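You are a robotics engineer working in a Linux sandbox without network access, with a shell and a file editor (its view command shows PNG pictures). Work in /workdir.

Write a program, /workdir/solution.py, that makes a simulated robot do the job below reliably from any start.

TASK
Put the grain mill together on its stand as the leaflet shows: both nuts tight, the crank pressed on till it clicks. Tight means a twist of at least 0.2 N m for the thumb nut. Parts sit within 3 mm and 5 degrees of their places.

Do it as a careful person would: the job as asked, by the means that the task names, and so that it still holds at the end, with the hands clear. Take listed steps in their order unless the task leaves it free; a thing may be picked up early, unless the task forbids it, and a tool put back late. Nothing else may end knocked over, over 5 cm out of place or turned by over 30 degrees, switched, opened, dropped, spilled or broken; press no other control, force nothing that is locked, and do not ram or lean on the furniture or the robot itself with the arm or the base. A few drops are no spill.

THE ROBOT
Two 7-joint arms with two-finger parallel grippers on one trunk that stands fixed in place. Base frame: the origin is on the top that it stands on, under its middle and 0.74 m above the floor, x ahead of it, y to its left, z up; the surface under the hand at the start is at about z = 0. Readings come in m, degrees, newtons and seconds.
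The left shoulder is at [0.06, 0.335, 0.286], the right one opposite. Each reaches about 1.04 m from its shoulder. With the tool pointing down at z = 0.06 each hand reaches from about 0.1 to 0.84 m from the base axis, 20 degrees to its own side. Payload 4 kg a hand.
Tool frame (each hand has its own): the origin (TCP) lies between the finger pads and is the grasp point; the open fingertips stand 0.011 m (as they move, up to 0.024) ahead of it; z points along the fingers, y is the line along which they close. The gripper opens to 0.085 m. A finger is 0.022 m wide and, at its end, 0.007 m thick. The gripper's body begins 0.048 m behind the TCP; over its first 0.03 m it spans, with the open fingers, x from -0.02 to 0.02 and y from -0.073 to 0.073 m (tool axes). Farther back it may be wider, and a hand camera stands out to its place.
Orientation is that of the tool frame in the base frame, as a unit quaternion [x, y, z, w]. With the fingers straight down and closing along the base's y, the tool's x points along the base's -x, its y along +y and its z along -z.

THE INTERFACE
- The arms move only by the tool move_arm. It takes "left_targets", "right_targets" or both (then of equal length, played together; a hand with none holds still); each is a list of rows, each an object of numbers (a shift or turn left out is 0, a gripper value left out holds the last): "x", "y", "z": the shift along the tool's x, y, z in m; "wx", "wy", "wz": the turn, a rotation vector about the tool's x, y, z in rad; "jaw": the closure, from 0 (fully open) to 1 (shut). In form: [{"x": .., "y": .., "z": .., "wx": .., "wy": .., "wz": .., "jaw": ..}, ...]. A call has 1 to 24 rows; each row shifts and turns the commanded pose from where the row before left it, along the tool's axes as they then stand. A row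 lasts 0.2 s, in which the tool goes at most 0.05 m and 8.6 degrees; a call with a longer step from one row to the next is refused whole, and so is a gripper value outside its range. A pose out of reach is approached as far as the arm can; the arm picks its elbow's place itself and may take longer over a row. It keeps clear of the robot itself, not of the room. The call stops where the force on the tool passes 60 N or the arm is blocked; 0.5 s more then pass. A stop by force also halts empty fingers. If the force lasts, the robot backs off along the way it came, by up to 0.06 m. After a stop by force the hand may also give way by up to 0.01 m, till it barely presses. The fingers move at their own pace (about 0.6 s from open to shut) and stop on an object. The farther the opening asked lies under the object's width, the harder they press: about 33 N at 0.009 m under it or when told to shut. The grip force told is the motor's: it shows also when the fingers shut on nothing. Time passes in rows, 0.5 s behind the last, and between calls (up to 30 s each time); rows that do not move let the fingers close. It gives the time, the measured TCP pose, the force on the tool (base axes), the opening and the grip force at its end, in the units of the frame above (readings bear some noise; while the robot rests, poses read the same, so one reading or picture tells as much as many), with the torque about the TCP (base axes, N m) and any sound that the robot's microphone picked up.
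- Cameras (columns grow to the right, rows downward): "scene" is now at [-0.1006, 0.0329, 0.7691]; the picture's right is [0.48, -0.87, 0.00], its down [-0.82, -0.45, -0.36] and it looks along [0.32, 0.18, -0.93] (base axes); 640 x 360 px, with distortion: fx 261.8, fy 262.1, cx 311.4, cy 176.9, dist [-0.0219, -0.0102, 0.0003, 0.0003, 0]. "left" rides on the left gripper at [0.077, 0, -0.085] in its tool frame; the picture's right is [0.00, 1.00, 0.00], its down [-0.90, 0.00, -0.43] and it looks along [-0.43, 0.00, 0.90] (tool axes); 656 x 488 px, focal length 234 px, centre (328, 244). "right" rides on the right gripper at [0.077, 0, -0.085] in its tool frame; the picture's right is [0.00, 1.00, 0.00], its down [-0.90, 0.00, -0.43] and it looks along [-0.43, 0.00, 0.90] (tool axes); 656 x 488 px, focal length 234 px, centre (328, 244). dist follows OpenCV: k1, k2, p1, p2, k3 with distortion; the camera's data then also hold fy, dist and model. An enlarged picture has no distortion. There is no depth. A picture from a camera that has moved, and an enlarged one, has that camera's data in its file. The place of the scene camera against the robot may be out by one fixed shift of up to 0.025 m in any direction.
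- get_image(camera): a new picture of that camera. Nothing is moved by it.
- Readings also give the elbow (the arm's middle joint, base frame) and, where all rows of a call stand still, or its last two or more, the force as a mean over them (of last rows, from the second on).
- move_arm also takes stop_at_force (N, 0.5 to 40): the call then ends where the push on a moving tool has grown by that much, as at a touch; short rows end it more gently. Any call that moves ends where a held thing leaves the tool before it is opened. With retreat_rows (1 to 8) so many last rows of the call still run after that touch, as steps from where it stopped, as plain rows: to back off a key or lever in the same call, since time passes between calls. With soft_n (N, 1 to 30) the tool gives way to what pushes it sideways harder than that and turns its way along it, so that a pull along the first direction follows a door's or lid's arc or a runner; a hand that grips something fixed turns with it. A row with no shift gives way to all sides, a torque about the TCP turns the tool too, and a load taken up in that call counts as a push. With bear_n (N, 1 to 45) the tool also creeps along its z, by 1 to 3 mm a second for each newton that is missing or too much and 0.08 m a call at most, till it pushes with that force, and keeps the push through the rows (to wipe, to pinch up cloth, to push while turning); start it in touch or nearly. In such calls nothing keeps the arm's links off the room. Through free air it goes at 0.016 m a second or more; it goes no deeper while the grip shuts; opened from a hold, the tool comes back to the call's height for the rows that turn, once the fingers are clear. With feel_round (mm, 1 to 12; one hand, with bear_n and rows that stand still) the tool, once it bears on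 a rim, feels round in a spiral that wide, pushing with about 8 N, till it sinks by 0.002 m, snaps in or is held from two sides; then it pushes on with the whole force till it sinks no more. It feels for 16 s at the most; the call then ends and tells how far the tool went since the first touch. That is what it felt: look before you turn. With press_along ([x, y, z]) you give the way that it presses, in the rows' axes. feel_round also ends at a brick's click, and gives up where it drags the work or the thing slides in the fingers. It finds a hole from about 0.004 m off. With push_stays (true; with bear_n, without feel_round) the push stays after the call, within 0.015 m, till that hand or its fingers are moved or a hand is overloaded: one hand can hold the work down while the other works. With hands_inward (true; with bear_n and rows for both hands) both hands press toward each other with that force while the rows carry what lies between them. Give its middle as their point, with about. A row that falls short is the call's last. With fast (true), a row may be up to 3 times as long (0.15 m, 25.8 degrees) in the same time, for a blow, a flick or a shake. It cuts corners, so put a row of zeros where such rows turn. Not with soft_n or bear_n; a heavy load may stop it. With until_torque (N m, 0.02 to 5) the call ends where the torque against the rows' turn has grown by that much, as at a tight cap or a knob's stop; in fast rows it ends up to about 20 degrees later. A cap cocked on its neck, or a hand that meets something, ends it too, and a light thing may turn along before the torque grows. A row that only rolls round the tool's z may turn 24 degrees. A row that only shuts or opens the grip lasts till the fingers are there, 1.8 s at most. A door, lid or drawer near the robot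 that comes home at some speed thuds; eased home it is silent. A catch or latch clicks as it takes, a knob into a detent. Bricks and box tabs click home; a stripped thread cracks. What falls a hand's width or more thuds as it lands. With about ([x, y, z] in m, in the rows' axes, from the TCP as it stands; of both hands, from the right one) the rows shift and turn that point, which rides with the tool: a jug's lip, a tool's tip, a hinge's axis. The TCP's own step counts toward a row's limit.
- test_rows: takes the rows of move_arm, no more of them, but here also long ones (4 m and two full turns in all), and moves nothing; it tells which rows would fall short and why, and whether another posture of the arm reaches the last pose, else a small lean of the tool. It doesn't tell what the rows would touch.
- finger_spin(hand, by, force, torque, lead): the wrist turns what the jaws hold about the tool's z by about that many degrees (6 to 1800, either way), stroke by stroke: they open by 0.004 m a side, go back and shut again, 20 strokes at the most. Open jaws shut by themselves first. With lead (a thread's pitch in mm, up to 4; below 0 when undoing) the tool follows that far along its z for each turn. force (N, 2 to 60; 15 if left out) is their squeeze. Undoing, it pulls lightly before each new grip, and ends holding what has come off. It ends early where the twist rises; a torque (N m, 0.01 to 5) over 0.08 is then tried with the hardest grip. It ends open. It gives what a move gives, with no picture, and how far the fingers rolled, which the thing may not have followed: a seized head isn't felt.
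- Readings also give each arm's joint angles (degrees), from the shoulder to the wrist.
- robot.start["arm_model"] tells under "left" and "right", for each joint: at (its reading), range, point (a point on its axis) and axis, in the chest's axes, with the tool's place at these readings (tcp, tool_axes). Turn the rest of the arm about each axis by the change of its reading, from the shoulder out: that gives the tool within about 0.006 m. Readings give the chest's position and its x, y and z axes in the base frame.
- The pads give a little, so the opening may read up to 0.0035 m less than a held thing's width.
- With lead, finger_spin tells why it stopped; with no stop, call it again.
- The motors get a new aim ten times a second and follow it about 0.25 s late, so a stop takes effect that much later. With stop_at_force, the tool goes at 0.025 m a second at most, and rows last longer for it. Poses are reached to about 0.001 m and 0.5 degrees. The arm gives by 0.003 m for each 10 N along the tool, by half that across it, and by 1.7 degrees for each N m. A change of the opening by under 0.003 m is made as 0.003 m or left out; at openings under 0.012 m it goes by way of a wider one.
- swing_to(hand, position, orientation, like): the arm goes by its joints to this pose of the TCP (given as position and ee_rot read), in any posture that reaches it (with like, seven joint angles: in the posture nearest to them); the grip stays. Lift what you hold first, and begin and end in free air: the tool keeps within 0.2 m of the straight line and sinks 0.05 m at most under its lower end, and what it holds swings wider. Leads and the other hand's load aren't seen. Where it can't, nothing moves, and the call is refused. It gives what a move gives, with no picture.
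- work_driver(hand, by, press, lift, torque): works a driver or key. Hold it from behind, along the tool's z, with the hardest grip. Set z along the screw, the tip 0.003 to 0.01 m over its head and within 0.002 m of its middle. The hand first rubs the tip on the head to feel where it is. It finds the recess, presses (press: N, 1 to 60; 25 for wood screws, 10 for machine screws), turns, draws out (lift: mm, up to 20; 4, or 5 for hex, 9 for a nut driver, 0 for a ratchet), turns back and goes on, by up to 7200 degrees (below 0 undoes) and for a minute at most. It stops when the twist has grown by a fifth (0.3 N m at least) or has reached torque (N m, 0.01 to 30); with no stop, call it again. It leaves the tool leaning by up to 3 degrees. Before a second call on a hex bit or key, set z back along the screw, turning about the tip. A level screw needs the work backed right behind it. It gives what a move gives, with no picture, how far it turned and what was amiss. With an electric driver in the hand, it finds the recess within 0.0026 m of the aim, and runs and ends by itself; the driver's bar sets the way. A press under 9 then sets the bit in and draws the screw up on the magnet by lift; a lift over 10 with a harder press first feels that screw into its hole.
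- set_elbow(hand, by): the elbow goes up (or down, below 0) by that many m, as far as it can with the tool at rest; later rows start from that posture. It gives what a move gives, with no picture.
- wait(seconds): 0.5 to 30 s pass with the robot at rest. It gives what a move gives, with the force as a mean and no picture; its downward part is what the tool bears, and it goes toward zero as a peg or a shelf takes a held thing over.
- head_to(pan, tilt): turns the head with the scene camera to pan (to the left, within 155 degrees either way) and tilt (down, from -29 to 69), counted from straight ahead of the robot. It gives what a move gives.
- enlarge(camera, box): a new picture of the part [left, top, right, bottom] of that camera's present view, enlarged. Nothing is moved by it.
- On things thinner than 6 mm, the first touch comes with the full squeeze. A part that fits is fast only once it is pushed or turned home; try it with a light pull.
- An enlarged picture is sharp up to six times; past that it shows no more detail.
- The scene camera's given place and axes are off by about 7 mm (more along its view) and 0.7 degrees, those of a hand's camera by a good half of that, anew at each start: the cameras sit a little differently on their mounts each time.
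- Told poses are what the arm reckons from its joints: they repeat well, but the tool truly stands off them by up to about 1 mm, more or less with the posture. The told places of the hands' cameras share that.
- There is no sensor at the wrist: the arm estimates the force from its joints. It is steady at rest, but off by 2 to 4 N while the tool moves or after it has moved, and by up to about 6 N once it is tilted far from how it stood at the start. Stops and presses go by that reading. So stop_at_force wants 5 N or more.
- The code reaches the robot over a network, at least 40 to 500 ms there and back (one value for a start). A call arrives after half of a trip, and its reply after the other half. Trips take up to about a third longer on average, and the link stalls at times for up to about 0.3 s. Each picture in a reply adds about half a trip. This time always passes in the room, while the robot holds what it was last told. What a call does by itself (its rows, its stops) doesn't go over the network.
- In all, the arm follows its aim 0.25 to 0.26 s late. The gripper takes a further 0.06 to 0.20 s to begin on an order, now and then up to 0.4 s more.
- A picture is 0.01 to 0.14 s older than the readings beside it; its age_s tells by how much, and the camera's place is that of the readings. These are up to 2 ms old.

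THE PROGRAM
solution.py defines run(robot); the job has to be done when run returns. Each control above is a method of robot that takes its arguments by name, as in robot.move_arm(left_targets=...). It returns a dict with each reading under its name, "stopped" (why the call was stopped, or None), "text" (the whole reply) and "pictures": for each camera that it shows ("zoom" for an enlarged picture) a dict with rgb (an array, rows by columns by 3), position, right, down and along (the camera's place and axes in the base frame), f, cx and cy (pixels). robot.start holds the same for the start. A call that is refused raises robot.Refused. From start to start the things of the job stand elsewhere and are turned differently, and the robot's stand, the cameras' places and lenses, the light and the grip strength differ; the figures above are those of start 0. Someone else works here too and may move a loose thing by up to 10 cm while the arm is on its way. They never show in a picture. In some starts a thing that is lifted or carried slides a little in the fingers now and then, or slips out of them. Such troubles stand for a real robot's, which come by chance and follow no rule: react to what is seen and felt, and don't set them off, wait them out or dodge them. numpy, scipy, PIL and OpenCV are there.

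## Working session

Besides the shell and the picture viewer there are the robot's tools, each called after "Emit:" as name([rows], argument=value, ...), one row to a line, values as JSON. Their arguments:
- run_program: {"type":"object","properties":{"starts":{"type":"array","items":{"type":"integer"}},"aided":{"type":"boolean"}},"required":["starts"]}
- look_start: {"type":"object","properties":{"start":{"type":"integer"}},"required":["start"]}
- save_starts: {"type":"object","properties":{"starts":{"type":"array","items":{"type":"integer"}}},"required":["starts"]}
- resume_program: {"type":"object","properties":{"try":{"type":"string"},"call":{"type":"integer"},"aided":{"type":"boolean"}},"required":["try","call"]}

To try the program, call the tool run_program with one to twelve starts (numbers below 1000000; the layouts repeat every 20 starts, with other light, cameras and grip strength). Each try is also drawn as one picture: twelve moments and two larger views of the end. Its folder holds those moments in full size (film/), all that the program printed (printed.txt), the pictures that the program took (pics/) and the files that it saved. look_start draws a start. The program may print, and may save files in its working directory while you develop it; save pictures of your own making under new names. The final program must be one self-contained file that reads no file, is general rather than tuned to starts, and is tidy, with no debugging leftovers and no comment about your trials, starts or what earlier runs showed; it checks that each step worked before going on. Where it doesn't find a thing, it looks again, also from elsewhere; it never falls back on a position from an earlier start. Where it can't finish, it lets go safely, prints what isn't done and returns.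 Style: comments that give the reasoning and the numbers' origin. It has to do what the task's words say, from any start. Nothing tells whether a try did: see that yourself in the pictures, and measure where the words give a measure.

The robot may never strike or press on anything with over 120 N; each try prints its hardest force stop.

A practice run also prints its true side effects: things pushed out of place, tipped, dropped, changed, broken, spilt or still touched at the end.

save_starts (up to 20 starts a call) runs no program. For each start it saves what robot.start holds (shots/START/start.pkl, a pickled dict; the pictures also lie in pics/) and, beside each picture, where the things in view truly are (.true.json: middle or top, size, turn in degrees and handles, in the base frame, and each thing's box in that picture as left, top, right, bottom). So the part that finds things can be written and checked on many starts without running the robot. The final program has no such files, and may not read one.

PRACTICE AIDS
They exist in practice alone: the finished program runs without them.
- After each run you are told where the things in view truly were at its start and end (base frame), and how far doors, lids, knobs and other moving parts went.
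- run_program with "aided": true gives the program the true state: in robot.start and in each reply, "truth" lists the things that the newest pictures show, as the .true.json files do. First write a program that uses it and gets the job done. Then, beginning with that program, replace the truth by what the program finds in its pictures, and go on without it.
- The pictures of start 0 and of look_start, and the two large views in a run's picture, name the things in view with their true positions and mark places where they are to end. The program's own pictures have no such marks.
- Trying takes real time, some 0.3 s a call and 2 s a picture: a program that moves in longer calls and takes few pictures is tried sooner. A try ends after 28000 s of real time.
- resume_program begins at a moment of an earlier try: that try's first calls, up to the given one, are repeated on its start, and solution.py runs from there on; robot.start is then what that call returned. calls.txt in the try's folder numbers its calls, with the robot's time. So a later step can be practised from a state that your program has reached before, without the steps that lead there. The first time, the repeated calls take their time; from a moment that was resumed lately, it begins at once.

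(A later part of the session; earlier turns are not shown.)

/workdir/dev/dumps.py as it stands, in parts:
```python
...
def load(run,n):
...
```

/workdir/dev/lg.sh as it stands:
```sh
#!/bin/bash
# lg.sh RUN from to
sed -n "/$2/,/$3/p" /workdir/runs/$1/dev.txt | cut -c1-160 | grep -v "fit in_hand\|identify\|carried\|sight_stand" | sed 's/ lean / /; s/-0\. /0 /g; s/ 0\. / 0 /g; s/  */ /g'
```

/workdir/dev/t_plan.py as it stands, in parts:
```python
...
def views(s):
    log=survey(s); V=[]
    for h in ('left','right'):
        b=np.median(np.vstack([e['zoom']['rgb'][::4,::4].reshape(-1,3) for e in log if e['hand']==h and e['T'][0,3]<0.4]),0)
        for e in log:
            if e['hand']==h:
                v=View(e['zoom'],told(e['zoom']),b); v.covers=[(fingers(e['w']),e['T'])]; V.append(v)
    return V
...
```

Emit:
run_program(starts=[48,49,50,51,52,53,54,55], aided=true)

```text
start 48: the program ran to its end; ended at 4473 s after 1248 calls; force stops 0; side effects: none; picture: runs/024_start48/film.png
truly, at the start (base frame, m): flour bin middle [0.407, 0.318, 0.023], turned -150.0 degrees; bush middle [0.198, -0.168, 0.009], turned -149.0 degrees; spindle middle [0.422, -0.285, 0.081], turned -96.0 degrees; spacer middle [0.455, -0.068, 0.005], turned -118.0 degrees; cone burr middle [0.265, -0.148, 0.013], turned 129.0 degrees; burr housing middle [0.152, 0.236, 0.019], turned -107.0 degrees; ring burr middle [0.32, -0.272, 0.012], turned 32.0 degrees; hopper middle [0.391, 0.17, 0.023], turned 17.0 degrees; bridge middle [0.286, 0.214, 0.005], turned 87.0 degrees; bush middle [0.133, 0.078, 0.009], turned 95.0 degrees; setting ring middle [0.527, -0.268, 0.005], turned -111.0 degrees; thumb nut middle [0.474, 0.031, 0.007], turned 9.0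 degrees; thumb nut middle [0.285, -0.355, 0.007], turned -173.0 degrees; crank middle [0.407, -0.146, 0.012], turned -41.0 degrees; spindle holder middle [0.422, -0.285, 0.015], turned -96.0 degrees; sweeper middle [0.445, -0.462, 0.008], turned -90.0 degrees
truly, at the end (base frame, m): flour bin middle [0.37, 0.0, 0.033], turned -90.0 degrees; bush middle [0.198, -0.168, 0.009], turned -149.0 degrees; spindle middle [0.511, 0.057, 0.007], turned -174.0 degrees; spacer middle [0.168, -0.089, 0.005], turned -169.0 degrees; cone burr middle [0.265, -0.148, 0.013], turned 129.0 degrees; burr housing middle [0.152, 0.236, 0.019], turned -107.0 degrees; ring burr middle [0.32, -0.272, 0.012], turned 32.0 degrees; hopper middle [0.452, 0.289, 0.023], turned 36.0 degrees; bridge middle [0.286, 0.214, 0.005], turned 87.0 degrees; bush middle [0.38, 0.0, 0.075], turned 29.0 degrees; setting ring middle [0.527, -0.268, 0.005], turned -111.0 degrees; thumb nut middle [0.206, 0.127, 0.007], turned 61.0 degrees; thumb nut middle [0.285, -0.355, 0.007], turned -173.0 degrees; crank middle [0.346, -0.16, 0.012], turned -46.0 degrees; long bolt middle [0.265, 0.445, 0.083], turned -90.0 degrees; long bolt middle [0.31, 0.445, 0.083], turned -90.0 degrees
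Trying anew: the lower bush slipped out.
Trying anew: the lower bush slipped out.
Trying anew: the spindle slipped out.
Trying anew: the spindle slipped out.
Trying anew: the spindle slipped out.
Trying anew: no hand has room to take the spindle.
Trying anew: no hand has room to take the spindle.
Trying anew: no hand has room to take the spindle.
Trying anew: the crank isn't where it was seen.
Trying anew: no hand has room to take the spindle.
Trying anew: the spindle isn't in sight.
Giving up: no hand has room to take the spindle.
Not done: spindle, spacer, cone burr, burr housing, ring burr, hopper, bridge, left thumb nut, right thumb nut, upper bush, setting ring, crank.

start 49: the program ran to its end; ended at 4452 s after 1568 calls; force stops 0; side effects: none; picture: runs/024_start49/film.png
truly, at the start (base frame, m): flour bin middle [0.165, 0.173, 0.023], turned -121.0 degrees; bush middle [0.471, -0.068, 0.009], turned -126.0 degrees; spindle middle [0.28, -0.206, 0.081], turned -98.0 degrees; spacer middle [0.353, -0.281, 0.005], turned -154.0 degrees; cone burr middle [0.259, -0.039, 0.013], turned 67.0 degrees; burr housing middle [0.263, 0.3, 0.019], turned -139.0 degrees; ring burr middle [0.172, -0.028, 0.012], turned 23.0 degrees; hopper middle [0.43, 0.249, 0.023], turned -65.0 degrees; bridge middle [0.163, 0.31, 0.005], turned -76.0 degrees; bush middle [0.19, -0.118, 0.009], turned -172.0 degrees; setting ring middle [0.357, -0.141, 0.005], turned 4.0 degrees; thumb nut middle [0.377, -0.087, 0.007], turned -91.0 degrees; thumb nut middle [0.266, 0.159, 0.007], turned -156.0 degrees; crank middle [0.377, -0.215, 0.012], turned 20.0 degrees; grain mill leaflet middle [0.609, 0.052, 0.133], turned -89.0 degrees; spindle holder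 middle [0.28, -0.206, 0.015], turned -98.0 degrees
truly, at the end (base frame, m): flour bin middle [0.37, 0.05, 0.033], turned -90.0 degrees; bush middle [0.38, 0.05, 0.075], turned -106.0 degrees; spindle middle [0.38, 0.05, 0.135], turned 9.0 degrees; spacer middle [0.381, 0.05, 0.094], turned -54.0 degrees; cone burr middle [0.38, 0.05, 0.111], turned -142.0 degrees; burr housing middle [0.38, 0.05, 0.093], turned 169.0 degrees; ring burr middle [0.381, 0.05, 0.112], turned 78.0 degrees; hopper middle [0.381, 0.049, 0.135], turned -83.0 degrees; bridge middle [0.381, 0.051, 0.163], turned -90.0 degrees; bush middle [0.38, 0.05, 0.169], turned -147.0 degrees; setting ring middle [0.38, 0.05, 0.183], turned -105.0 degrees; thumb nut middle [0.38, -0.002, 0.175], turned -143.0 degrees; thumb nut middle [0.38, 0.102, 0.175], turned -127.0 degrees; crank middle [0.381, 0.014, 0.207], turned -89.0 degrees; long bolt middle [0.265, 0.495, 0.083], turned -90.0 degrees; long bolt middle [0.31, 0.495, 0.083], turned -90.0 degrees
Trying anew: the flour bin slipped out.
Trying anew: the spindle slipped out.
Trying anew: the spindle slipped out.
Trying anew: the cone burr slipped out.
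Trying anew: no hand has room to take the spindle.
Trying anew: the ring burr isn't where it was seen.
Trying anew: the ring burr slipped out.
Trying anew: the ring burr slipped out.
Trying anew: the right thumb nut slipped out.
Trying anew: the upper bush slipped out.
Trying anew: the setting ring slipped out.
The mill is together.

start 50: the program ran to its end; ended at 2560 s after 830 calls; force stops 0; side effects: none; picture: runs/024_start50/film.png
truly, at the start (base frame, m): flour bin middle [0.181, 0.092, 0.023], turned -44.0 degrees; bush middle [0.46, -0.087, 0.009], turned 98.0 degrees; spindle middle [0.33, -0.243, 0.081], turned -127.0 degrees; spacer middle [0.187, -0.3, 0.005], turned 43.0 degrees; cone burr middle [0.18, -0.028, 0.013], turned -1.0 degrees; burr housing middle [0.189, 0.23, 0.019], turned 100.0 degrees; ring burr middle [0.207, -0.406, 0.012], turned 138.0 degrees; hopper middle [0.381, 0.093, 0.023], turned -17.0 degrees; bridge middle [0.498, 0.266, 0.005], turned -56.0 degrees; bush middle [0.252, -0.108, 0.01], turned -75.0 degrees; setting ring middle [0.463, -0.379, 0.005], turned -34.0 degrees; thumb nut middle [0.371, 0.178, 0.007], turned 79.0 degrees; thumb nut middle [0.206, -0.132, 0.007], turned -79.0 degrees; crank middle [0.436, -0.229, 0.012], turned 137.0 degrees; grain mill leaflet middle [0.634, -0.05, 0.133], turned -90.0 degrees; sieve frame middle [0.33, -0.485, 0.02], turned -90.0 degrees
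truly, at the end (base frame, m): flour bin middle [0.37, -0.049, 0.033], turned -90.0 degrees; bush middle [0.46, -0.087, 0.009], turned 98.0 degrees; spindle middle [0.38, -0.05, 0.135], turned -62.0 degrees; cone burr middle [0.38, -0.05, 0.111], turned 40.0 degrees; burr housing middle [0.38, -0.05, 0.093], turned -10.0 degrees; ring burr middle [0.379, -0.051, 0.112], turned -132.0 degrees; hopper middle [0.255, 0.128, 0.023], turned 154.0 degrees; bridge middle [0.498, 0.266, 0.005], turned -56.0 degrees; setting ring middle [0.463, -0.379, 0.005], turned -34.0 degrees; thumb nut middle [0.371, 0.178, 0.007], turned 79.0 degrees; thumb nut middle [0.206, -0.132, 0.007], turned -79.0 degrees; crank middle [0.436, -0.229, 0.012], turned 137.0 degrees; sieve frame middle [0.265, -0.605, 0.02], turned -90.0 degrees; long bolt middle [0.265, 0.395, 0.083], turned -90.0 degrees; long bolt middle [0.31, 0.395, 0.083], turned -90.0 degrees; star nut middle [0.25, 0.505, 0.008], turned -90.0 degrees
Trying anew: the flour bin slipped out.
Trying anew: the lower bush slipped out.
Trying anew: the spindle slipped out.
Trying anew: the cone burr slipped out.
Trying anew: the hopper slipped out.
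Trying anew: the hopper isn't in sight.
Trying anew: the hopper isn't in sight.
Trying anew: the hopper isn't in sight.
Trying anew: the hopper isn't in sight.
Giving up: the hopper isn't in sight.
Not done: hopper, bridge, left thumb nut, right thumb nut, upper bush, setting ring, crank.

start 51: the program ran to its end; ended at 3643 s after 1299 calls; force stops 0; side effects: none; picture: runs/024_start51/film.png
truly, at the start (base frame, m): flour bin middle [0.194, 0.211, 0.023], turned -51.0 degrees; bush middle [0.49, 0.12, 0.009], turned 119.0 degrees; spindle middle [0.346, -0.084, 0.081], turned -53.0 degrees; spacer middle [0.103, 0.124, 0.005], turned 173.0 degrees; cone burr middle [0.208, 0.021, 0.013], turned 98.0 degrees; burr housing middle [0.224, 0.35, 0.019], turned 88.0 degrees; ring burr middle [0.523, -0.2, 0.012], turned -162.0 degrees; hopper middle [0.347, 0.383, 0.023], turned -120.0 degrees; bridge middle [0.452, 0.253, 0.005], turned -171.0 degrees; bush middle [0.268, -0.023, 0.009], turned 59.0 degrees; setting ring middle [0.198, -0.049, 0.005], turned 96.0 degrees; thumb nut middle [0.194, 0.075, 0.007], turned -16.0 degrees; thumb nut middle [0.126, -0.103, 0.007], turned 74.0 degrees; crank middle [0.348, -0.254, 0.012], turned -3.0 degrees; spindle holder middle [0.346, -0.084, 0.015], turned -53.0 degrees; sieve frame middle [0.33, -0.335, 0.02], turned -90.0 degrees
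truly, at the end (base frame, m): flour bin middle [0.367, 0.102, 0.033], turned -90.0 degrees; bush middle [0.38, 0.1, 0.075], turned 102.0 degrees; spindle middle [0.381, 0.099, 0.135], turned -49.0 degrees; spacer middle [0.381, 0.1, 0.094], turned 33.0 degrees; cone burr middle [0.381, 0.099, 0.111], turned -63.0 degrees; burr housing middle [0.38, 0.101, 0.093], turned 29.0 degrees; ring burr middle [0.38, 0.1, 0.112], turned -104.0 degrees; hopper middle [0.38, 0.099, 0.135], turned -86.0 degrees; bridge middle [0.381, 0.1, 0.163], turned 90.0 degrees; bush middle [0.381, 0.099, 0.169], turned 82.0 degrees; setting ring middle [0.382, 0.099, 0.183], turned 125.0 degrees; thumb nut middle [0.38, 0.152, 0.175], turned -23.0 degrees; thumb nut middle [0.38, 0.048, 0.175], turned -1.0 degrees; crank middle [0.382, 0.062, 0.207], turned -90.0 degrees; long bolt middle [0.265, 0.545, 0.083], turned -90.0 degrees; long bolt middle [0.31, 0.545, 0.083], turned -90.0 degrees
Trying anew: the flour bin slipped out.
Trying anew: the bin didn't settle on the plate.
Trying anew: the lower bush isn't where it was seen.
Trying anew: the spindle slipped out.
Trying anew: the burr housing slipped out.
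Trying anew: the ring burr slipped out.
Trying anew: the hopper slipped out.
Trying anew: the upper bush has moved.
Trying anew: the crank slipped out.
The mill is together.

start 52: the program ran to its end; ended at 2063 s after 840 calls; force stops 0; side effects: none; picture: runs/024_start52/film.png
truly, at the start (base frame, m): flour bin middle [0.121, 0.044, 0.023], turned 132.0 degrees; bush middle [0.153, -0.247, 0.009], turned 154.0 degrees; spindle middle [0.342, -0.291, 0.081], turned -90.0 degrees; spacer middle [0.203, -0.24, 0.005], turned -127.0 degrees; cone burr middle [0.263, -0.229, 0.013], turned 115.0 degrees; burr housing middle [0.134, 0.215, 0.019], turned 104.0 degrees; ring burr middle [0.469, -0.336, 0.012], turned -6.0 degrees; hopper middle [0.292, 0.162, 0.023], turned 0.0 degrees; bridge middle [0.445, 0.154, 0.005], turned -99.0 degrees; bush middle [0.257, -0.407, 0.009], turned -2.0 degrees; setting ring middle [0.121, -0.119, 0.005], turned 106.0 degrees; thumb nut middle [0.353, 0.068, 0.007], turned 111.0 degrees; thumb nut middle [0.329, -0.206, 0.007], turned 112.0 degrees; crank middle [0.417, -0.16, 0.012], turned 40.0 degrees; grain mill leaflet middle [0.59, -0.02, 0.133], turned -89.0 degrees; sweeper middle [0.395, -0.512, 0.008], turned -90.0 degrees
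truly, at the end (base frame, m): flour bin middle [0.32, -0.05, 0.033], turned -90.0 degrees; spindle middle [0.331, -0.051, 0.135], turned -51.0 degrees; cone burr middle [0.331, -0.05, 0.111], turned 141.0 degrees; burr housing middle [0.33, -0.05, 0.093], turned 134.0 degrees; ring burr middle [0.33, -0.049, 0.112], turned 24.0 degrees; hopper middle [0.331, -0.049, 0.135], turned -36.0 degrees; bridge middle [0.331, -0.05, 0.163], turned -90.0 degrees; bush middle [0.33, -0.05, 0.075], turned 74.0 degrees; setting ring middle [0.331, -0.051, 0.183], turned 107.0 degrees; thumb nut middle [0.33, 0.002, 0.175], turned 163.0 degrees; thumb nut middle [0.33, -0.102, 0.175], turned -16.0 degrees; crank middle [0.331, -0.088, 0.207], turned -90.0 degrees; sieve frame middle [0.215, -0.605, 0.02], turned -90.0 degrees; long bolt middle [0.26, 0.395, 0.083], turned -90.0 degrees; long bolt middle [0.215, 0.395, 0.083], turned -90.0 degrees; docker handle middle [0.372, 0.395, 0.078], turned -90.0 degrees
Trying anew: the spindle slipped out.
Trying anew: the hopper slipped out.
Trying anew: the crank slipped out.
The mill is together.

start 53: the program ran to its end; ended at 2580 s after 762 calls; force stops 0; side effects: none; picture: runs/024_start53/film.png
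truly, at the start (base frame, m): flour bin middle [0.17, 0.102, 0.023], turned 132.0 degrees; bush middle [0.431, -0.051, 0.009], turned 109.0 degrees; spindle middle [0.38, -0.121, 0.081], turned -76.0 degrees; spacer middle [0.481, 0.075, 0.005], turned 170.0 degrees; cone burr middle [0.515, -0.232, 0.013], turned -130.0 degrees; burr housing middle [0.193, 0.282, 0.019], turned 62.0 degrees; ring burr middle [0.238, -0.071, 0.012], turned -53.0 degrees; hopper middle [0.469, 0.345, 0.023], turned -170.0 degrees; bridge middle [0.457, 0.195, 0.005], turned -71.0 degrees; bush middle [0.162, -0.057, 0.009], turned 139.0 degrees; setting ring middle [0.235, -0.187, 0.005], turned 87.0 degrees; thumb nut middle [0.283, 0.272, 0.007], turned -15.0 degrees; thumb nut middle [0.198, 0.007, 0.007], turned -15.0 degrees; crank middle [0.335, 0.274, 0.012], turned 92.0 degrees; grain mill leaflet middle [0.626, 0.033, 0.133], turned -86.0 degrees; spindle holder middle [0.38, -0.121, 0.015], turned -76.0 degrees
truly, at the end (base frame, m): flour bin middle [0.37, 0.05, 0.033], turned -90.0 degrees; bush middle [0.431, -0.051, 0.009], turned 109.0 degrees; spindle middle [0.362, -0.111, 0.087], turned -65.0 degrees; spacer middle [0.481, 0.075, 0.005], turned 170.0 degrees; cone burr middle [0.515, -0.232, 0.013], turned -130.0 degrees; burr housing middle [0.193, 0.282, 0.019], turned 62.0 degrees; ring burr middle [0.238, -0.071, 0.012], turned -53.0 degrees; hopper middle [0.469, 0.345, 0.023], turned -170.0 degrees; bridge middle [0.457, 0.195, 0.005], turned -71.0 degrees; bush middle [0.38, 0.05, 0.075], turned 179.0 degrees; setting ring middle [0.235, -0.187, 0.005], turned 87.0 degrees; thumb nut middle [0.283, 0.272, 0.007], turned -15.0 degrees; thumb nut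 middle [0.197, 0.006, 0.007], turned -15.0 degrees; crank middle [0.335, 0.274, 0.012], turned 92.0 degrees; long bolt middle [0.265, 0.495, 0.083], turned -90.0 degrees; long bolt middle [0.31, 0.495, 0.083], turned -90.0 degrees
Trying anew: the flour bin slipped out.
Trying anew: the spindle slipped out.
Trying anew: the spindle isn't in sight.
Trying anew: the spindle isn't in sight.
Trying anew: the spindle isn't in sight.
Trying anew: the spindle isn't in sight.
Giving up: the spindle isn't in sight.
Not done: spindle, spacer, cone burr, burr housing, ring burr, hopper, bridge, left thumb nut, right thumb nut, upper bush, setting ring, crank.

start 54: the program ran to its end; ended at 3443 s after 1181 calls; force stops 1, the hardest at 60 N; side effects: none; picture: runs/024_start54/film.png
truly, at the start (base frame, m): flour bin middle [0.273, 0.314, 0.023], turned 75.0 degrees; bush middle [0.135, 0.234, 0.009], turned 34.0 degrees; spindle middle [0.351, -0.078, 0.081], turned -96.0 degrees; spacer middle [0.452, 0.178, 0.005], turned 180.0 degrees; cone burr middle [0.102, 0.02, 0.013], turned 140.0 degrees; burr housing middle [0.265, 0.437, 0.019], turned -149.0 degrees; ring burr middle [0.525, -0.142, 0.012], turned 159.0 degrees; hopper middle [0.385, 0.482, 0.023], turned 173.0 degrees; bridge middle [0.464, 0.293, 0.005], turned 52.0 degrees; bush middle [0.461, -0.083, 0.009], turned -14.0 degrees; setting ring middle [0.344, -0.198, 0.005], turned -157.0 degrees; thumb nut middle [0.217, 0.18, 0.007], turned 150.0 degrees; thumb nut middle [0.214, -0.135, 0.007], turned -85.0 degrees; crank middle [0.2, -0.006, 0.012], turned -41.0 degrees; spindle holder middle [0.351, -0.078, 0.015], turned -96.0 degrees; sieve frame middle [0.33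, -0.285, 0.02], turned -90.0 degrees
truly, at the end (base frame, m): flour bin middle [0.37, 0.15, 0.033], turned -90.0 degrees; bush middle [0.38, 0.151, 0.169], turned 34.0 degrees; spindle middle [0.38, 0.151, 0.135], turned -68.0 degrees; spacer middle [0.38, 0.151, 0.094], turned 179.0 degrees; cone burr middle [0.38, 0.15, 0.111], turned -49.0 degrees; burr housing middle [0.38, 0.15, 0.093], turned -78.0 degrees; ring burr middle [0.381, 0.15, 0.112], turned -150.0 degrees; hopper middle [0.381, 0.15, 0.135], turned 124.0 degrees; bridge middle [0.381, 0.15, 0.163], turned 90.0 degrees; bush middle [0.38, 0.151, 0.075], turned 18.0 degrees; setting ring middle [0.38, 0.151, 0.183], turned -63.0 degrees; thumb nut middle [0.38, 0.202, 0.175], turned -160.0 degrees; thumb nut middle [0.38, 0.098, 0.175], turned -174.0 degrees; crank middle [0.282, 0.043, 0.024], turned -78.0 degrees; long bolt middle [0.265, 0.595, 0.083], turned -90.0 degrees; long bolt middle [0.31, 0.595, 0.083], turned -90.0 degrees
Trying anew: the flour bin slipped out.
Trying anew: the spindle slipped out.
Trying anew: the burr housing slipped out.
Trying anew: the ring burr slipped out.
Trying anew: the bridge slipped out.
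Trying anew: the left thumb nut slipped out.
Trying anew: the setting ring slipped out.
Trying anew: the crank slipped out.
Trying anew: no hand has room to take the crank.
Trying anew: no hand has room to take the crank.
Trying anew: no hand has room to take the crank.
Trying anew: no hand has room to take the crank.
Giving up: no hand has room to take the crank.
Not done: crank.

start 55: the program ran to its end; ended at 5134 s after 1832 calls; force stops 0; side effects: none; picture: runs/024_start55/film.png
truly, at the start (base frame, m): flour bin middle [0.298, 0.219, 0.023], turned -76.0 degrees; bush middle [0.23, -0.126, 0.009], turned 144.0 degrees; spindle middle [0.472, -0.172, 0.081], turned -88.0 degrees; spacer middle [0.403, -0.074, 0.005], turned -114.0 degrees; cone burr middle [0.139, -0.166, 0.013], turned 1.0 degrees; burr housing middle [0.31, 0.321, 0.019], turned -19.0 degrees; ring burr middle [0.373, -0.219, 0.012], turned -23.0 degrees; hopper middle [0.443, 0.24, 0.023], turned 20.0 degrees; bridge middle [0.13, 0.21, 0.005], turned -68.0 degrees; bush middle [0.456, -0.026, 0.009], turned 85.0 degrees; setting ring middle [0.284, -0.133, 0.005], turned 122.0 degrees; thumb nut middle [0.468, 0.033, 0.007], turned -131.0 degrees; thumb nut middle [0.302, -0.063, 0.007], turned 67.0 degrees; crank middle [0.167, 0.02, 0.012], turned -123.0 degrees; spindle holder middle [0.472, -0.172, 0.015], turned -88.0 degrees; grain mill leaflet middle [0.618, -0.014, 0.133], turned -90.0 degrees
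truly, at the end (base frame, m): 
Trying anew: the flour bin slipped out.
Trying anew: the lower bush slipped out.
Trying anew: the spindle slipped out.
Trying anew: the jaws closed to 0 mm on the spindle.
Trying anew: the jaws closed to 0 mm on the cone burr.
Trying anew: the jaws closed to 0 mm on the cone burr.
Trying anew: the left thumb nut slipped out.
Trying anew: the left thumb nut slipped out.
Trying anew: the left thumb nut slipped out.
Trying anew: the left thumb nut slipped out.
Trying anew: the left thumb nut slipped out.
Trying anew: the jaws closed to 0 mm on the left thumb nut.
Trying anew: the jaws closed to 0 mm on the left thumb nut.
Trying anew: the jaws closed to 0 mm on the left thumb nut.
Trying anew: the jaws closed to 0 mm on the left thumb nut.
Giving up: the spindle doesn't go on.
Not done: spindle, spacer, cone burr, burr housing, ring burr, hopper, bridge, left thumb nut, right thumb nut, upper bush, setting ring, crank.
```

```bash
cd /workdir; for s in 48 50 53; do echo "--- $s"; grep -E "DROP|MISHAP|search|found|examined|route|way aside|taken" runs/024_start$s/dev.txt | cut -c1-170 | sed 's/array//g; s/  */ /g' | awk '/DROP spindle|DROP hopper/{f=1} f' | head -24; done
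```

```text
--- 48
[395 1152] DROP spindle 4 of 15 [ 345. -151.4 51.5]
[396 1153] MISHAP in put_on/thread/carry/check_grip the spindle slipped out
[396 1153] search spindle [ 345. -151.2 118.5]
[407 1176] examined spindle [ 421. -285.3 14. ] 271 0.02 (([ 407.5, -283.9, 9.9]), ' err [ 78.5 -147.9 21.9] lean 78.3/92') views to 92
[422 1211] examined spindle [ 330.5 -134.8 0. ] 271 0.41 (([ 331. , -136. , -0.5]), ' err [2. 0. 0.] lean 92.3/92') views to 97
[422 1211] found spindle [ 331. -136. 0.] err [2. 0. 0.3] lean 92.0/92
[422 1211] route right tilt -20 pick 0.9 place 1.4 via spot
[438 1248] taken, opening 10.0
[441 1253] MISHAP in set_down/carry/check_grip the spindle slipped out
[441 1253] search spindle [193.8 33.8 59.3]
[452 1273] examined spindle [ 421. -285.3 14. ] 271 0.02 (([ 407.7, -282.8, 9.4]), ' err [ 195.7 -281.8 16.3] lean 77.3/97') views to 103
[469 1358] examined spindle [213.4 -3.6 0. ] 271 0.28 (([211.9, 0.7, -0.4]), ' err [-0.1 1.7 7.6] lean 104.2/97') views to 108
[479 1432] examined spindle [ 46.1 284.5 0. ] 271 0.08 (([ 52.6, 286.6, -1.5]), ' err [-159.4 287.6 52.6] lean 1.1/97') views to 111
[489 1474] examined spindle [264.8 -3.3 -0. ] 271 0.11 (([278.5, -2.8, -1.4]), ' err [66.5 -1.8 -4.8] lean 89.1/97') views to 114
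[535 1688] examined spindle [382.7 -27. 74. ] 271 0.11 (([381.3, -15.7, 68.7]), ' err [169.3 -14.7 66.6] lean 95.2/97') views to 129
[545 1733] examined spindle [383.1 29.1 74. ] 271 0.11 (([379.4, 31.9, 69.6]), ' err [167.4 32.9 70. ] lean 84.9/97') views to 132
[545 1733] found spindle [211.9 0.7 0. ] err [-0.1 1.7 8. ] lean 104.2/97
[545 1733] route right tilt 6 pick 1.8 place 3.1 
[562 1780] taken, opening 9.6
[576 1807] MISHAP in put_on/thread/press/check_grip the spindle slipped out
[576 1807] search spindle [377.5 2.7 149.3]
[587 1826] examined spindle [380.4 -0.6 68. ] 271 0.10 (([382.6, 1.8, 69.1]), ' err [-128.4 -55.2 129.2] lean 1.0/92') views to 140
[596 1847] examined spindle [ 421. -285.3 14. ] 271 0.02 (([ 407.6, -283.2, 9.8]), ' err [-103.4 -340.2 22.6] lean 77.3/92') views to 143
[612 1904] examined spindle [517. 57. -0.] 271 0.32 (([511.7, 55.6, 0.9]), ' err [ 0.7 -1.4 6.4] lean 85.8/92') views to 148
--- 50
[293 809] DROP spindle 5 of 9 [380.3 -50.1 155.3]
[294 810] MISHAP in put_on/thread/carry/check_grip the spindle slipped out
[294 810] search spindle [380.5 -50.1 222.3]
[305 844] examined spindle [380.2 -50. 68. ] 271 0.08 (([379.6, -59. , 64.5]), ' err [ -0.4 160. 67.2] lean 94.1/92') views to 62
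[314 864] examined spindle [ 330.9 -242.8 14. ] 271 0.07 (([ 335. , -244.9, 10. ]), ' err [-45. -25.9 14.3] lean 95.5/92') views to 65
[332 959] examined spindle [ 381.6 -219.1 -0. ] 271 0.54 (([ 380.9, -219.3, 0.1]), ' err [ 0.9 -0.3 0.4] lean 92.0/92') views to 70
[332 959] found spindle [ 380.9 -219.3 0. ] err [ 0.9 -0.3 0.3] lean 92.0/92
[332 959] route right tilt -46 pick 0.7 place 0.9 
[348 997] taken, opening 10.0
[362 1018] route right tilt 45 pick 2.5 place 3.3 
[379 1043] taken, opening 20.0
[396 1072] route left tilt 45 pick 1.6 place 1.7 
[414 1117] taken, opening 32.8
[418 1124] DROP cone burr 5 of 20 [ 255.6 -114.5 51.8]
[419 1125] MISHAP in put_on/thread/carry/check_grip the cone burr slipped out
[419 1125] search cone burr [ 255.6 -114.6 64.8]
[437 1184] examined cone burr [240.8 -83.6 -0. ] 189 0.35 (([240.7, -82.7, 0.1]), ' err [0.7 0.3 0.1] lean 0.2/0') views to 91
[437 1184] found cone burr [240.7 -82.7 0. ] err [0.7 0.3 0. ] lean 0.0/0
[437 1184] route left tilt 45 pick 3.6 place 1.7 
[454 1231] taken, opening 32.8
[471 1258] route left tilt 45 pick 2.2 place 2.5 
[488 1286] taken, opening 59.2
[504 1312] route left tilt 40 pick 2.7 place 2.5 
[521 1340] taken, opening 50.8
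--- 53
[209 522] DROP spindle 1 of 8 [381.3 -22.5 197.2]
[210 523] MISHAP in put_on/thread/carry/check_grip the spindle slipped out
[210 523] search spindle [381.2 -22.9 264.2]
[221 554] examined spindle [ 379.4 -120.1 14. ] 271 0.04 (([ 389.3, -106.8, 13.2]), ' err [ 27.3 4.2 -56.7] lean 80.5/19') views to 45
[238 612] examined spindle [381.2 66.7 74. ] 271 0.11 (([394.2, 66. , 71.3]), ' err [ 32.2 177. -6.1] lean 89.1/19') views to 50
[248 654] examined spindle [405. -1.6 74. ] 271 0.07 (([398. , 12.8, 73.4]), ' err [ 36. 123.8 4.2] lean 79.7/19') views to 53
[258 695] examined spindle [367.7 37.9 74. ] 271 0.12 (([378.2, 35. , 71.5]), ' err [ 16.2 146. -8. ] lean 91.6/19') views to 56
[303 868] examined spindle [379.6 -31.8 10. ] 271 0.13 (([367.8, -16.5, 3.7]), ' err [ 5.8 94.5 -74.5] lean 90.0/19') views to 71
[313 911] examined spindle [385.1 15.8 74. ] 271 0.11 (([389.5, 19.1, 67.9]), ' err [ 27.5 130.1 -8.5] lean 94.9/19') views to 74
[323 952] examined spindle [519.2 -18. 0. ] 271 0.30 (([535.5, -23.8, 2.1]), ' err [173.5 87.2 -67.8] lean 100.7/19') views to 77
[323 952] MISHAP in search the spindle isn't in sight
[323 952] search spindle [381.2 -22.9 264.2]
[332 968] examined spindle [ 379.4 -120.1 14. ] 271 0.04 (([ 367.2, -107.3, 15.3]), ' err [ 5.2 3.7 -53.1] lean 78.8/19') views to 80
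[348 1026] examined spindle [388.5 104.5 74. ] 271 0.10 (([377.4, 104.1, 77.1]), ' err [ 15.4 215.1 57.1] lean 0.3/19') views to 85
[357 1042] examined spindle [380.8 66.6 74. ] 271 0.12 (([379.4, 67.2, 72. ]), ' err [ 17.4 178.2 -5.7] lean 93.7/19') views to 88
[366 1063] examined spindle [333.8 207.1 0. ] 271 0.02 (([324.3, 192.1, 3.8]), ' err [-37.7 303.1 -68. ] lean 82.7/19') views to 91
[411 1241] examined spindle [425. 4.1 10. ] 271 0.15 (([421. , 3.3, 10.8]), ' err [ 59. 114.3 -68.7] lean 91.7/19') views to 106
[421 1282] examined spindle [378.8 -6.6 74. ] 271 0.07 (([376.3, -1.2, 78.2]), ' err [ 14.3 109.8 10.4] lean 102.5/19') views to 109
[431 1323] examined spindle [334.4 18.7 74. ] 271 0.08 (([344.7, 32.4, 76.1]), ' err [-17.3 143.4 -3.5] lean 92.2/19') views to 112
[431 1323] MISHAP in search the spindle isn't in sight
[431 1323] search spindle [381.2 -22.9 264.2]
[441 1365] examined spindle [ 379.4 -120.1 14. ] 271 0.04 (([ 392.5, -108.5, 11.4]), ' err [ 30.5 2.5 -57.3] lean 79.1/19') views to 115
[458 1448] examined spindle [405. -1.5 74. ] 271 0.08 (([397.8, 12.9, 74.2]), ' err [ 35.8 123.9 4.2] lean 80.7/19') views to 120
[468 1490] examined spindle [362.9 26.7 74. ] 271 0.12 (([376.5, 15.1, 74.5]), ' err [ 14.5 126.1 -5.1] lean 91.8/19') views to 123
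```

```bash
cd /workdir; ls -la --time-style=full-iso runs/024_start*/dev.txt | cut -c30-; for s in 50 54 55; do echo "--- $s"; grep -E "DROP|MISHAP|search|found|examined|route|way aside|taken|force" runs/024_start$s/dev.txt | cut -c1-170 | sed 's/array//g; s/  */ /g' | awk -v s=$s '(s==50 && /DROP hopper/)||(s==54 && /DROP crank/)||(s==55 && /DROP spindle/){f=1} f' | head -$([ $s = 55 ] && echo 34 || echo 14); done; dev/lg.sh 024_start51 'approach' '== lower' | head -20
```

```text
0 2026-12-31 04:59:06.866969556 +0000 runs/024_start48/dev.txt
7 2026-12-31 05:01:05.272380764 +0000 runs/024_start49/dev.txt
3 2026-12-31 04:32:59.462912268 +0000 runs/024_start50/dev.txt
2 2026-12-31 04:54:04.122958491 +0000 runs/024_start51/dev.txt
1 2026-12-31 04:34:16.947114978 +0000 runs/024_start52/dev.txt
8 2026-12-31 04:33:07.826912574 +0000 runs/024_start53/dev.txt
9 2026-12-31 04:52:06.214954181 +0000 runs/024_start54/dev.txt
1 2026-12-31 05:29:17.907425296 +0000 runs/024_start55/dev.txt
--- 50
[557 1407] DROP hopper 3 of 6 [379.7 -23.2 214.3]
[558 1408] MISHAP in put_on/thread/carry/check_grip the hopper slipped out
[558 1408] search hopper [379.7 -23.2 236.9]
[569 1429] examined hopper [380.2 -50. 112. ] 189 0.07 (([382.3, -50.9, 109.9]), ' err [ 127.3 -178.9 110.5] lean 178.7/180') views to 116
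[622 1661] examined hopper [386.5 -91.9 74. ] 189 0.07 (([395.1, -77.3, 71.7]), ' err [ 140.1 -205.3 97.2] lean 105.8/180') views to 133
[622 1661] MISHAP in search the hopper isn't in sight
[622 1661] search hopper [379.7 -23.2 236.9]
[631 1680] examined hopper [380.2 -50. 112. ] 189 0.07 (([382.1, -50.9, 111.3]), ' err [ 127.1 -178.9 111.2] lean 179.7/180') views to 136
[674 1876] MISHAP in search the hopper isn't in sight
[674 1876] search hopper [379.7 -23.2 236.9]
[683 1908] examined hopper [380.2 -50. 112. ] 189 0.07 (([383. , -51.5, 110. ]), ' err [ 128. -179.5 110.8] lean 178.5/180') views to 153
[726 2103] MISHAP in search the hopper isn't in sight
[726 2103] search hopper [379.7 -23.2 236.9]
[735 2134] examined hopper [380.2 -50. 112. ] 189 0.07 (([370. , -51.3, 112.3]), ' err [ 115. -179.3 126.2] lean 61.0/180') views to 170
--- 54
[1093 2832] DROP crank 3 of 11 [342.8 66.8 191.8]
[1094 2834] MISHAP in put_on/thread/carry/check_grip the crank slipped out
[1094 2834] search crank [346.6 30.4 210.1]
[1112 2908] examined crank [282.2 42.2 0. ] 270 0.62 (([282.7, 43. , 0.2]), ' err [0.7 0. 0. ] lean 7.2/7') views to 222
[1112 2908] found crank [282.7 43. 5.5] err [0.7 0. 0. ] lean 0.0/7
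[1112 2908] no route
[1112 2908] search crank [282.7 43. 24. ]
[1129 3031] examined crank [282.6 41.1 0. ] 270 0.61 (([282.5, 42.9, 0.8]), ' err [ 0.5 -0.1 0.6] lean 7.1/7') views to 227
[1129 3031] found crank [282.5 42.9 6.1] err [ 0.5 -0.1 0.6] lean 0.0/7
[1129 3031] no route
[1129 3031] search crank [282.5 42.9 24.6]
[1146 3155] examined crank [280.6 55.1 10. ] 270 0.67 (([282.6, 43. , -1.4]), ' err [ 0.6 -0. -1.5] lean 7.3/7') views to 232
[1146 3155] found crank [282.6 43. 4. ] err [ 0.6 -0. -1.5] lean 0.0/7
[1146 3155] no route
--- 55
[250 654] DROP spindle 5 of 11 [399.1 5.3 194.1]
[251 655] MISHAP in put_on/thread/carry/check_grip the spindle slipped out
[251 655] search spindle [398.5 5.5 261.1]
[261 674] examined spindle [ 471.3 -171.6 14. ] 271 0.04 (([ 485. , -168.7, 12.1]), ' err [128. -73.7 26.1] lean 75.9/92') views to 53
[278 755] examined spindle [358. -94. 0.] 271 0.44 (([357.2, -94. , -1.4]), ' err [ 0.2 1. -0.9] lean 92.1/92') views to 58
[278 755] found spindle [357.2 -94. 0. ] err [0.2 1. 0.3] lean 92.0/92
[278 755] route left tilt -0 pick 0.7 place 0.5 via spot
[295 802] taken, opening 9.9
[304 816] search spindle [226. -78. 7.3]
[315 849] examined spindle [ 471.3 -171.6 14. ] 271 0.03 (([ 484.9, -167.4, 11.9]), ' err [259.9 -90.4 25.3] lean 76.7/92') views to 65
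[330 876] examined spindle [225.3 -76.7 -0. ] 271 0.43 (([225.6, -76.5, 0.7]), ' err [0.6 0.5 1.2] lean 91.7/92') views to 70
[330 876] found spindle [225.6 -76.5 0. ] err [0.6 0.5 0.3] lean 92.0/92
[330 876] route left tilt 8 pick 1.8 place 2.3 
[345 920] MISHAP in take the jaws closed to 0 mm on the spindle
[345 920] search spindle [225.6 -75.4 7.3]
[356 953] examined spindle [ 471.3 -171.6 14. ] 271 0.06 (([ 466.3, -173.3, 10.1]), ' err [254.3 -92.3 28.2] lean 108.1/92') views to 75
[371 981] examined spindle [211.7 -79.7 -0. ] 271 0.45 (([211.9, -80.3, -5. ]), ' err [-0.1 0.7 -3.4] lean 93.2/92') views to 80
[371 981] found spindle [211.9 -80.3 -3.6] err [-0.1 0.7 -3.4] lean 92.0/92
[371 981] no route
[371 981] way aside setting ring True
[387 1027] taken, opening 31.7
[396 1044] no route
[396 1044] way aside cone burr True
[412 1116] MISHAP in set_aside/take the jaws closed to 0 mm on the cone burr
[412 1116] search cone burr [ 139.8 -166.2 13. ]
[430 1167] examined cone burr [ 117.5 -177.7 0. ] 189 0.26 (([ 116.8, -177.4, 0.1]), ' err [-0.2 0.6 0.2] lean 0.2/0') views to 91
[439 1179] examined cone burr [ 32. -24.3 0. ] 189 0.16 (([ 38. , -12.6, -4.7]), ' err [-79. 165.4 2.1] lean 74.2/0') views to 94
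[486 1378] examined cone burr [-14.7 -17.9 -0. ] 189 0.13 (([ -4.6, -17.5, -1.4]), ' err [-121.6 160.5 -0.8] lean 103.0/0') views to 109
[496 1447] examined cone burr [311.5 320.8 0. ] 189 0.04 (([323.8, 327.5, 4.4]), ' err [206.8 505.5 7.9] lean 147.5/0') views to 112
[506 1490] examined cone burr [ 372.8 -218.6 0. ] 189 0.24 (([ 384. , -225.4, -0.4]), ' err [267. -47.4 6.5] lean 74.1/0') views to 115
[516 1532] examined cone burr [442.2 240. 0. ] 189 0.17 (([431.1, 238. , 3.1]), ' err [314.1 416. 7. ] lean 90.4/0') views to 118
[516 1532] found cone burr [ 116.8 -177.4 0. ] err [-0.2 0.6 0. ] lean 0.0/0
[516 1532] no route
[516 1532] way aside cone burr True
[266 827] approach right [243.4 100.4 54.2]
[271 840] pressed (10,) {} [309.2 100.9 53.6] F [-9.5 -0.1 1.9]
[272 842] == lower bush MB 354
[336 958] approach left [380. 100.4 108.5]
[338 963] stop: row 9 (left hand): TOUCH by as much | F [-0.5 -0.5 2. ] z 109.5 {}
[339 965] pressed (15,) {} [379.6 100.8 109.1] F [-3.1 1.4 14.5]
[340 966] tamped lower bush 0.7
[340 966] == spindle MB 354
[340 966] route left tilt 15 pick 0.6 place 0.7 
[346 973] judge [-0.7 -0.3 0 ] [ 0 0 -0.2] 0.67 v029 
[346 973] fit spot [ 0 0.1 0 ] [ 0 -0.1 0 ] 0.76 v030 err [ 0.6 0.7 0 ] 0.1/0
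[349 977] judge [-0.3 0.2 0 ] [0. 0 0.1] 0.58 v031 
[349 977] fit spot [ 0.1 0 -0.1] [0 0 -0.] 0.66 v032 err [ 0.4 0.8 -0.1] 0.1/0
[356 986] fit note_grasp [-0.7 0.5 0 ] [0 0 0.] 0.42 v033 err [-0.3 0.2 -0.1] 0.5/0
[357 987] taken, opening 10.1
[360 992] DROP spindle 4 of 10 [347.7 64. 91.9]
[361 994] MISHAP in put_on/thread/carry/check_grip the spindle slipped out
[361 994] search spindle [347.4 64.1 159. ]
[373 1025] examined spindle [346.4 -83.2 14. ] 271 0.02 (array([336.6, -68. , 12.7]), ' err [ 90.6 -93. 25.5] 77.4/92') views to 84
[390 1085] examined spindle [247.2 26.4 0 ] 271 0.35 (array([248.2, 26.7, 0.2]), ' err [2.2 1.7 0.5] 92.0/92') views to 89
```

```bash
cd /workdir; sed -n '/^\[330 /,/^\[412 .*MISHAP/p' runs/024_start55/dev.txt | cut -c1-200 | sed 's/array//g; s/  */ /g' | grep -v "examined\|search" | head -40; grep -n "stand \[" runs/024_start55/dev.txt | cut -c1-250; grep -E "DROP|MISHAP|found|route|way aside|taken" runs/024_start55/dev.txt | cut -c1-120 | sed 's/array//g; s/  */ /g' | tail -32 | head -22
python3 - <<'EOF'
import pickle,numpy as np
V=pickle.load(open('/workdir/runs/024_start51/views.pkl','rb')); last=None
for i,v in enumerate(V):
    for t in v['truth']:
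        if t['name']=='flour bin':
            c=tuple(np.round(np.array(t['centre'])*1000,1))
            if c!=last: print(i,v['stack'][-3:],c,t.get('yaw')); last=c
EOF
```

```text
[330 876] found spindle [225.6 -76.5 0. ] err [0.6 0.5 0.3] lean 92.0/92
[330 876] route left tilt 8 pick 1.8 place 2.3 
[336 908] judge [ 0.7 0.7 -0. ] [ 0. -0. -0.1] 0.47 v034 err [1.5 1.2 0.3] lean 92.0/92
[339 912] judge [-0.9 0.4 -0. ] [-0. 0. -0.] 0.33 v035 err [0.6 1.6 0.3] lean 92.0/92
[345 920] MISHAP in take the jaws closed to 0 mm on the spindle
[371 981] found spindle [211.9 -80.3 -3.6] err [-0.1 0.7 -3.4] lean 92.0/92
[371 981] no route
[371 981] way aside setting ring True
[376 1015] judge [ 0.6 -0.8 0. ] [0. 0. 0.] 0.56 v036 err [ 0.1 0.1 -0.1] lean 0.0/0
[379 1019] judge [ 0.3 0.6 -0. ] [0. 0. 0.] 0.45 v037 err [ 0.5 0.7 -0.2] lean 0.0/0
[386 1025] fit note_grasp [ 0. -0. -0.] [ 0. -0. -0.] 0.41 v038 err [ 0.5 -0.1 -0.2] lean 0.3/0
[386 1025] fit in_hand [ 0.1 -0.1 -0.7] [0.7 1.8 0. ] 0.44 v039 err [ 0.7 -0.3 -0.8] lean 2.0/0
[387 1027] taken, opening 31.7
[389 1032] carried, z 50 tool [262.5 195.8 76.5]
[391 1033] fit in_hand [ 0.2 -0.2 -0.6] [ 0.9 1.5 -0. ] 0.53 v040 err [ 0.5 -0.7 -1.5] lean 3.7/0
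[391 1033] gauge True base 0.44 err [-0.1 -0.2 -0.2] lean 0.3/0
[392 1038] stop: row 19 (right hand): TOUCH by as mu | F [0.3 2.6 0.5] z 26.8 {}
[393 1040] pressed (6,) {} [262.8 196.5 26.8] F [0. 2.5 6.8]
[396 1044] set aside
[396 1044] no route
[396 1044] way aside cone burr True
[403 1104] judge [ 0.5 -1.7 -0. ] [0. 0. 0.] 0.34 v041 err [ 0.5 -1.2 -0. ] lean 0.0/0
[406 1108] judge [0.3 1. 0. ] [0. 0. 0.] 0.30 v042 err [ 0.8 -0.2 -0. ] lean 0.0/0
[412 1116] MISHAP in set_aside/take the jaws closed to 0 mm on the cone burr
15:[ 64  242] stand [379.5  50.3   0. ] -0.02 [(array([ 80.1,   5.4, -93.1]), array([ 0.2,  0. , -4.7])), (array([ 76.1,   5.7, -86. ]), array([-0.2, -0. ,  0. ]))]
64:[210  595]    fit sight_stand [-0.   0.4  0. ] [ 0.   0.  -0.1] 0.64 v021 
[1580 4399] way aside left thumb nut True
[1596 4446] taken, opening 25.3
[1605 4460] no route
[1605 4460] way aside left thumb nut True
[1621 4507] taken, opening 25.3
[1629 4522] no route
[1629 4522] way aside left thumb nut True
[1646 4570] taken, opening 25.3
[1655 4584] no route
[1655 4584] way aside left thumb nut True
[1672 4632] taken, opening 25.3
[1681 4647] no route
[1681 4647] way aside left thumb nut True
[1698 4695] taken, opening 25.3
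[1701 4698] MISHAP in set_aside/set_down/carry/check_grip the left thumb nut slipped out
[1718 4743] found left thumb nut [314.9 -85.6 0. ] err [-0.1 0.4 0. ] lean 180.0/180
[1718 4743] no route
[1718 4743] way aside left thumb nut True
[1733 4807] MISHAP in set_aside/take the jaws closed to 0 mm on the left thumb nut
[1750 4850] found left thumb nut [312. -95.6 0. ] err [-0. 0.4 0. ] lean 180.0/180
[1750 4850] no route
[1750 4850] way aside left thumb nut True
0 ['survey'] (np.float64(194.0), np.float64(211.0), np.float64(23.0)) -51.0
23 ['mount', 'search'] (np.float64(209.0), np.float64(122.0), np.float64(27.0)) -44.0
52 ['mount', 'slide_in', 'gauge'] (np.float64(284.0), np.float64(101.0), np.float64(113.0)) -90.0
53 ['mount', 'slide_in', 'note_grasp'] (np.float64(283.0), np.float64(101.0), np.float64(49.0)) -90.0
54 ['put_back', 'set_down', 'gauge'] (np.float64(220.0), np.float64(-166.0), np.float64(91.0)) 90.0
55 ['mount', 'search'] (np.float64(200.0), np.float64(-166.0), np.float64(23.0)) 90.0
63 ['mount', 'slide_in', 'gauge'] (np.float64(282.0), np.float64(100.0), np.float64(108.0)) -90.0
64 ['mount', 'slide_in', 'note_grasp'] (np.float64(283.0), np.float64(100.0), np.float64(33.0)) -90.0
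65 ['mount', 'take', 'spot'] (np.float64(370.0), np.float64(101.0), np.float64(33.0)) -90.0
81 ['mount', 'search', 'examine'] (np.float64(367.0), np.float64(102.0), np.float64(33.0)) -90.0
```

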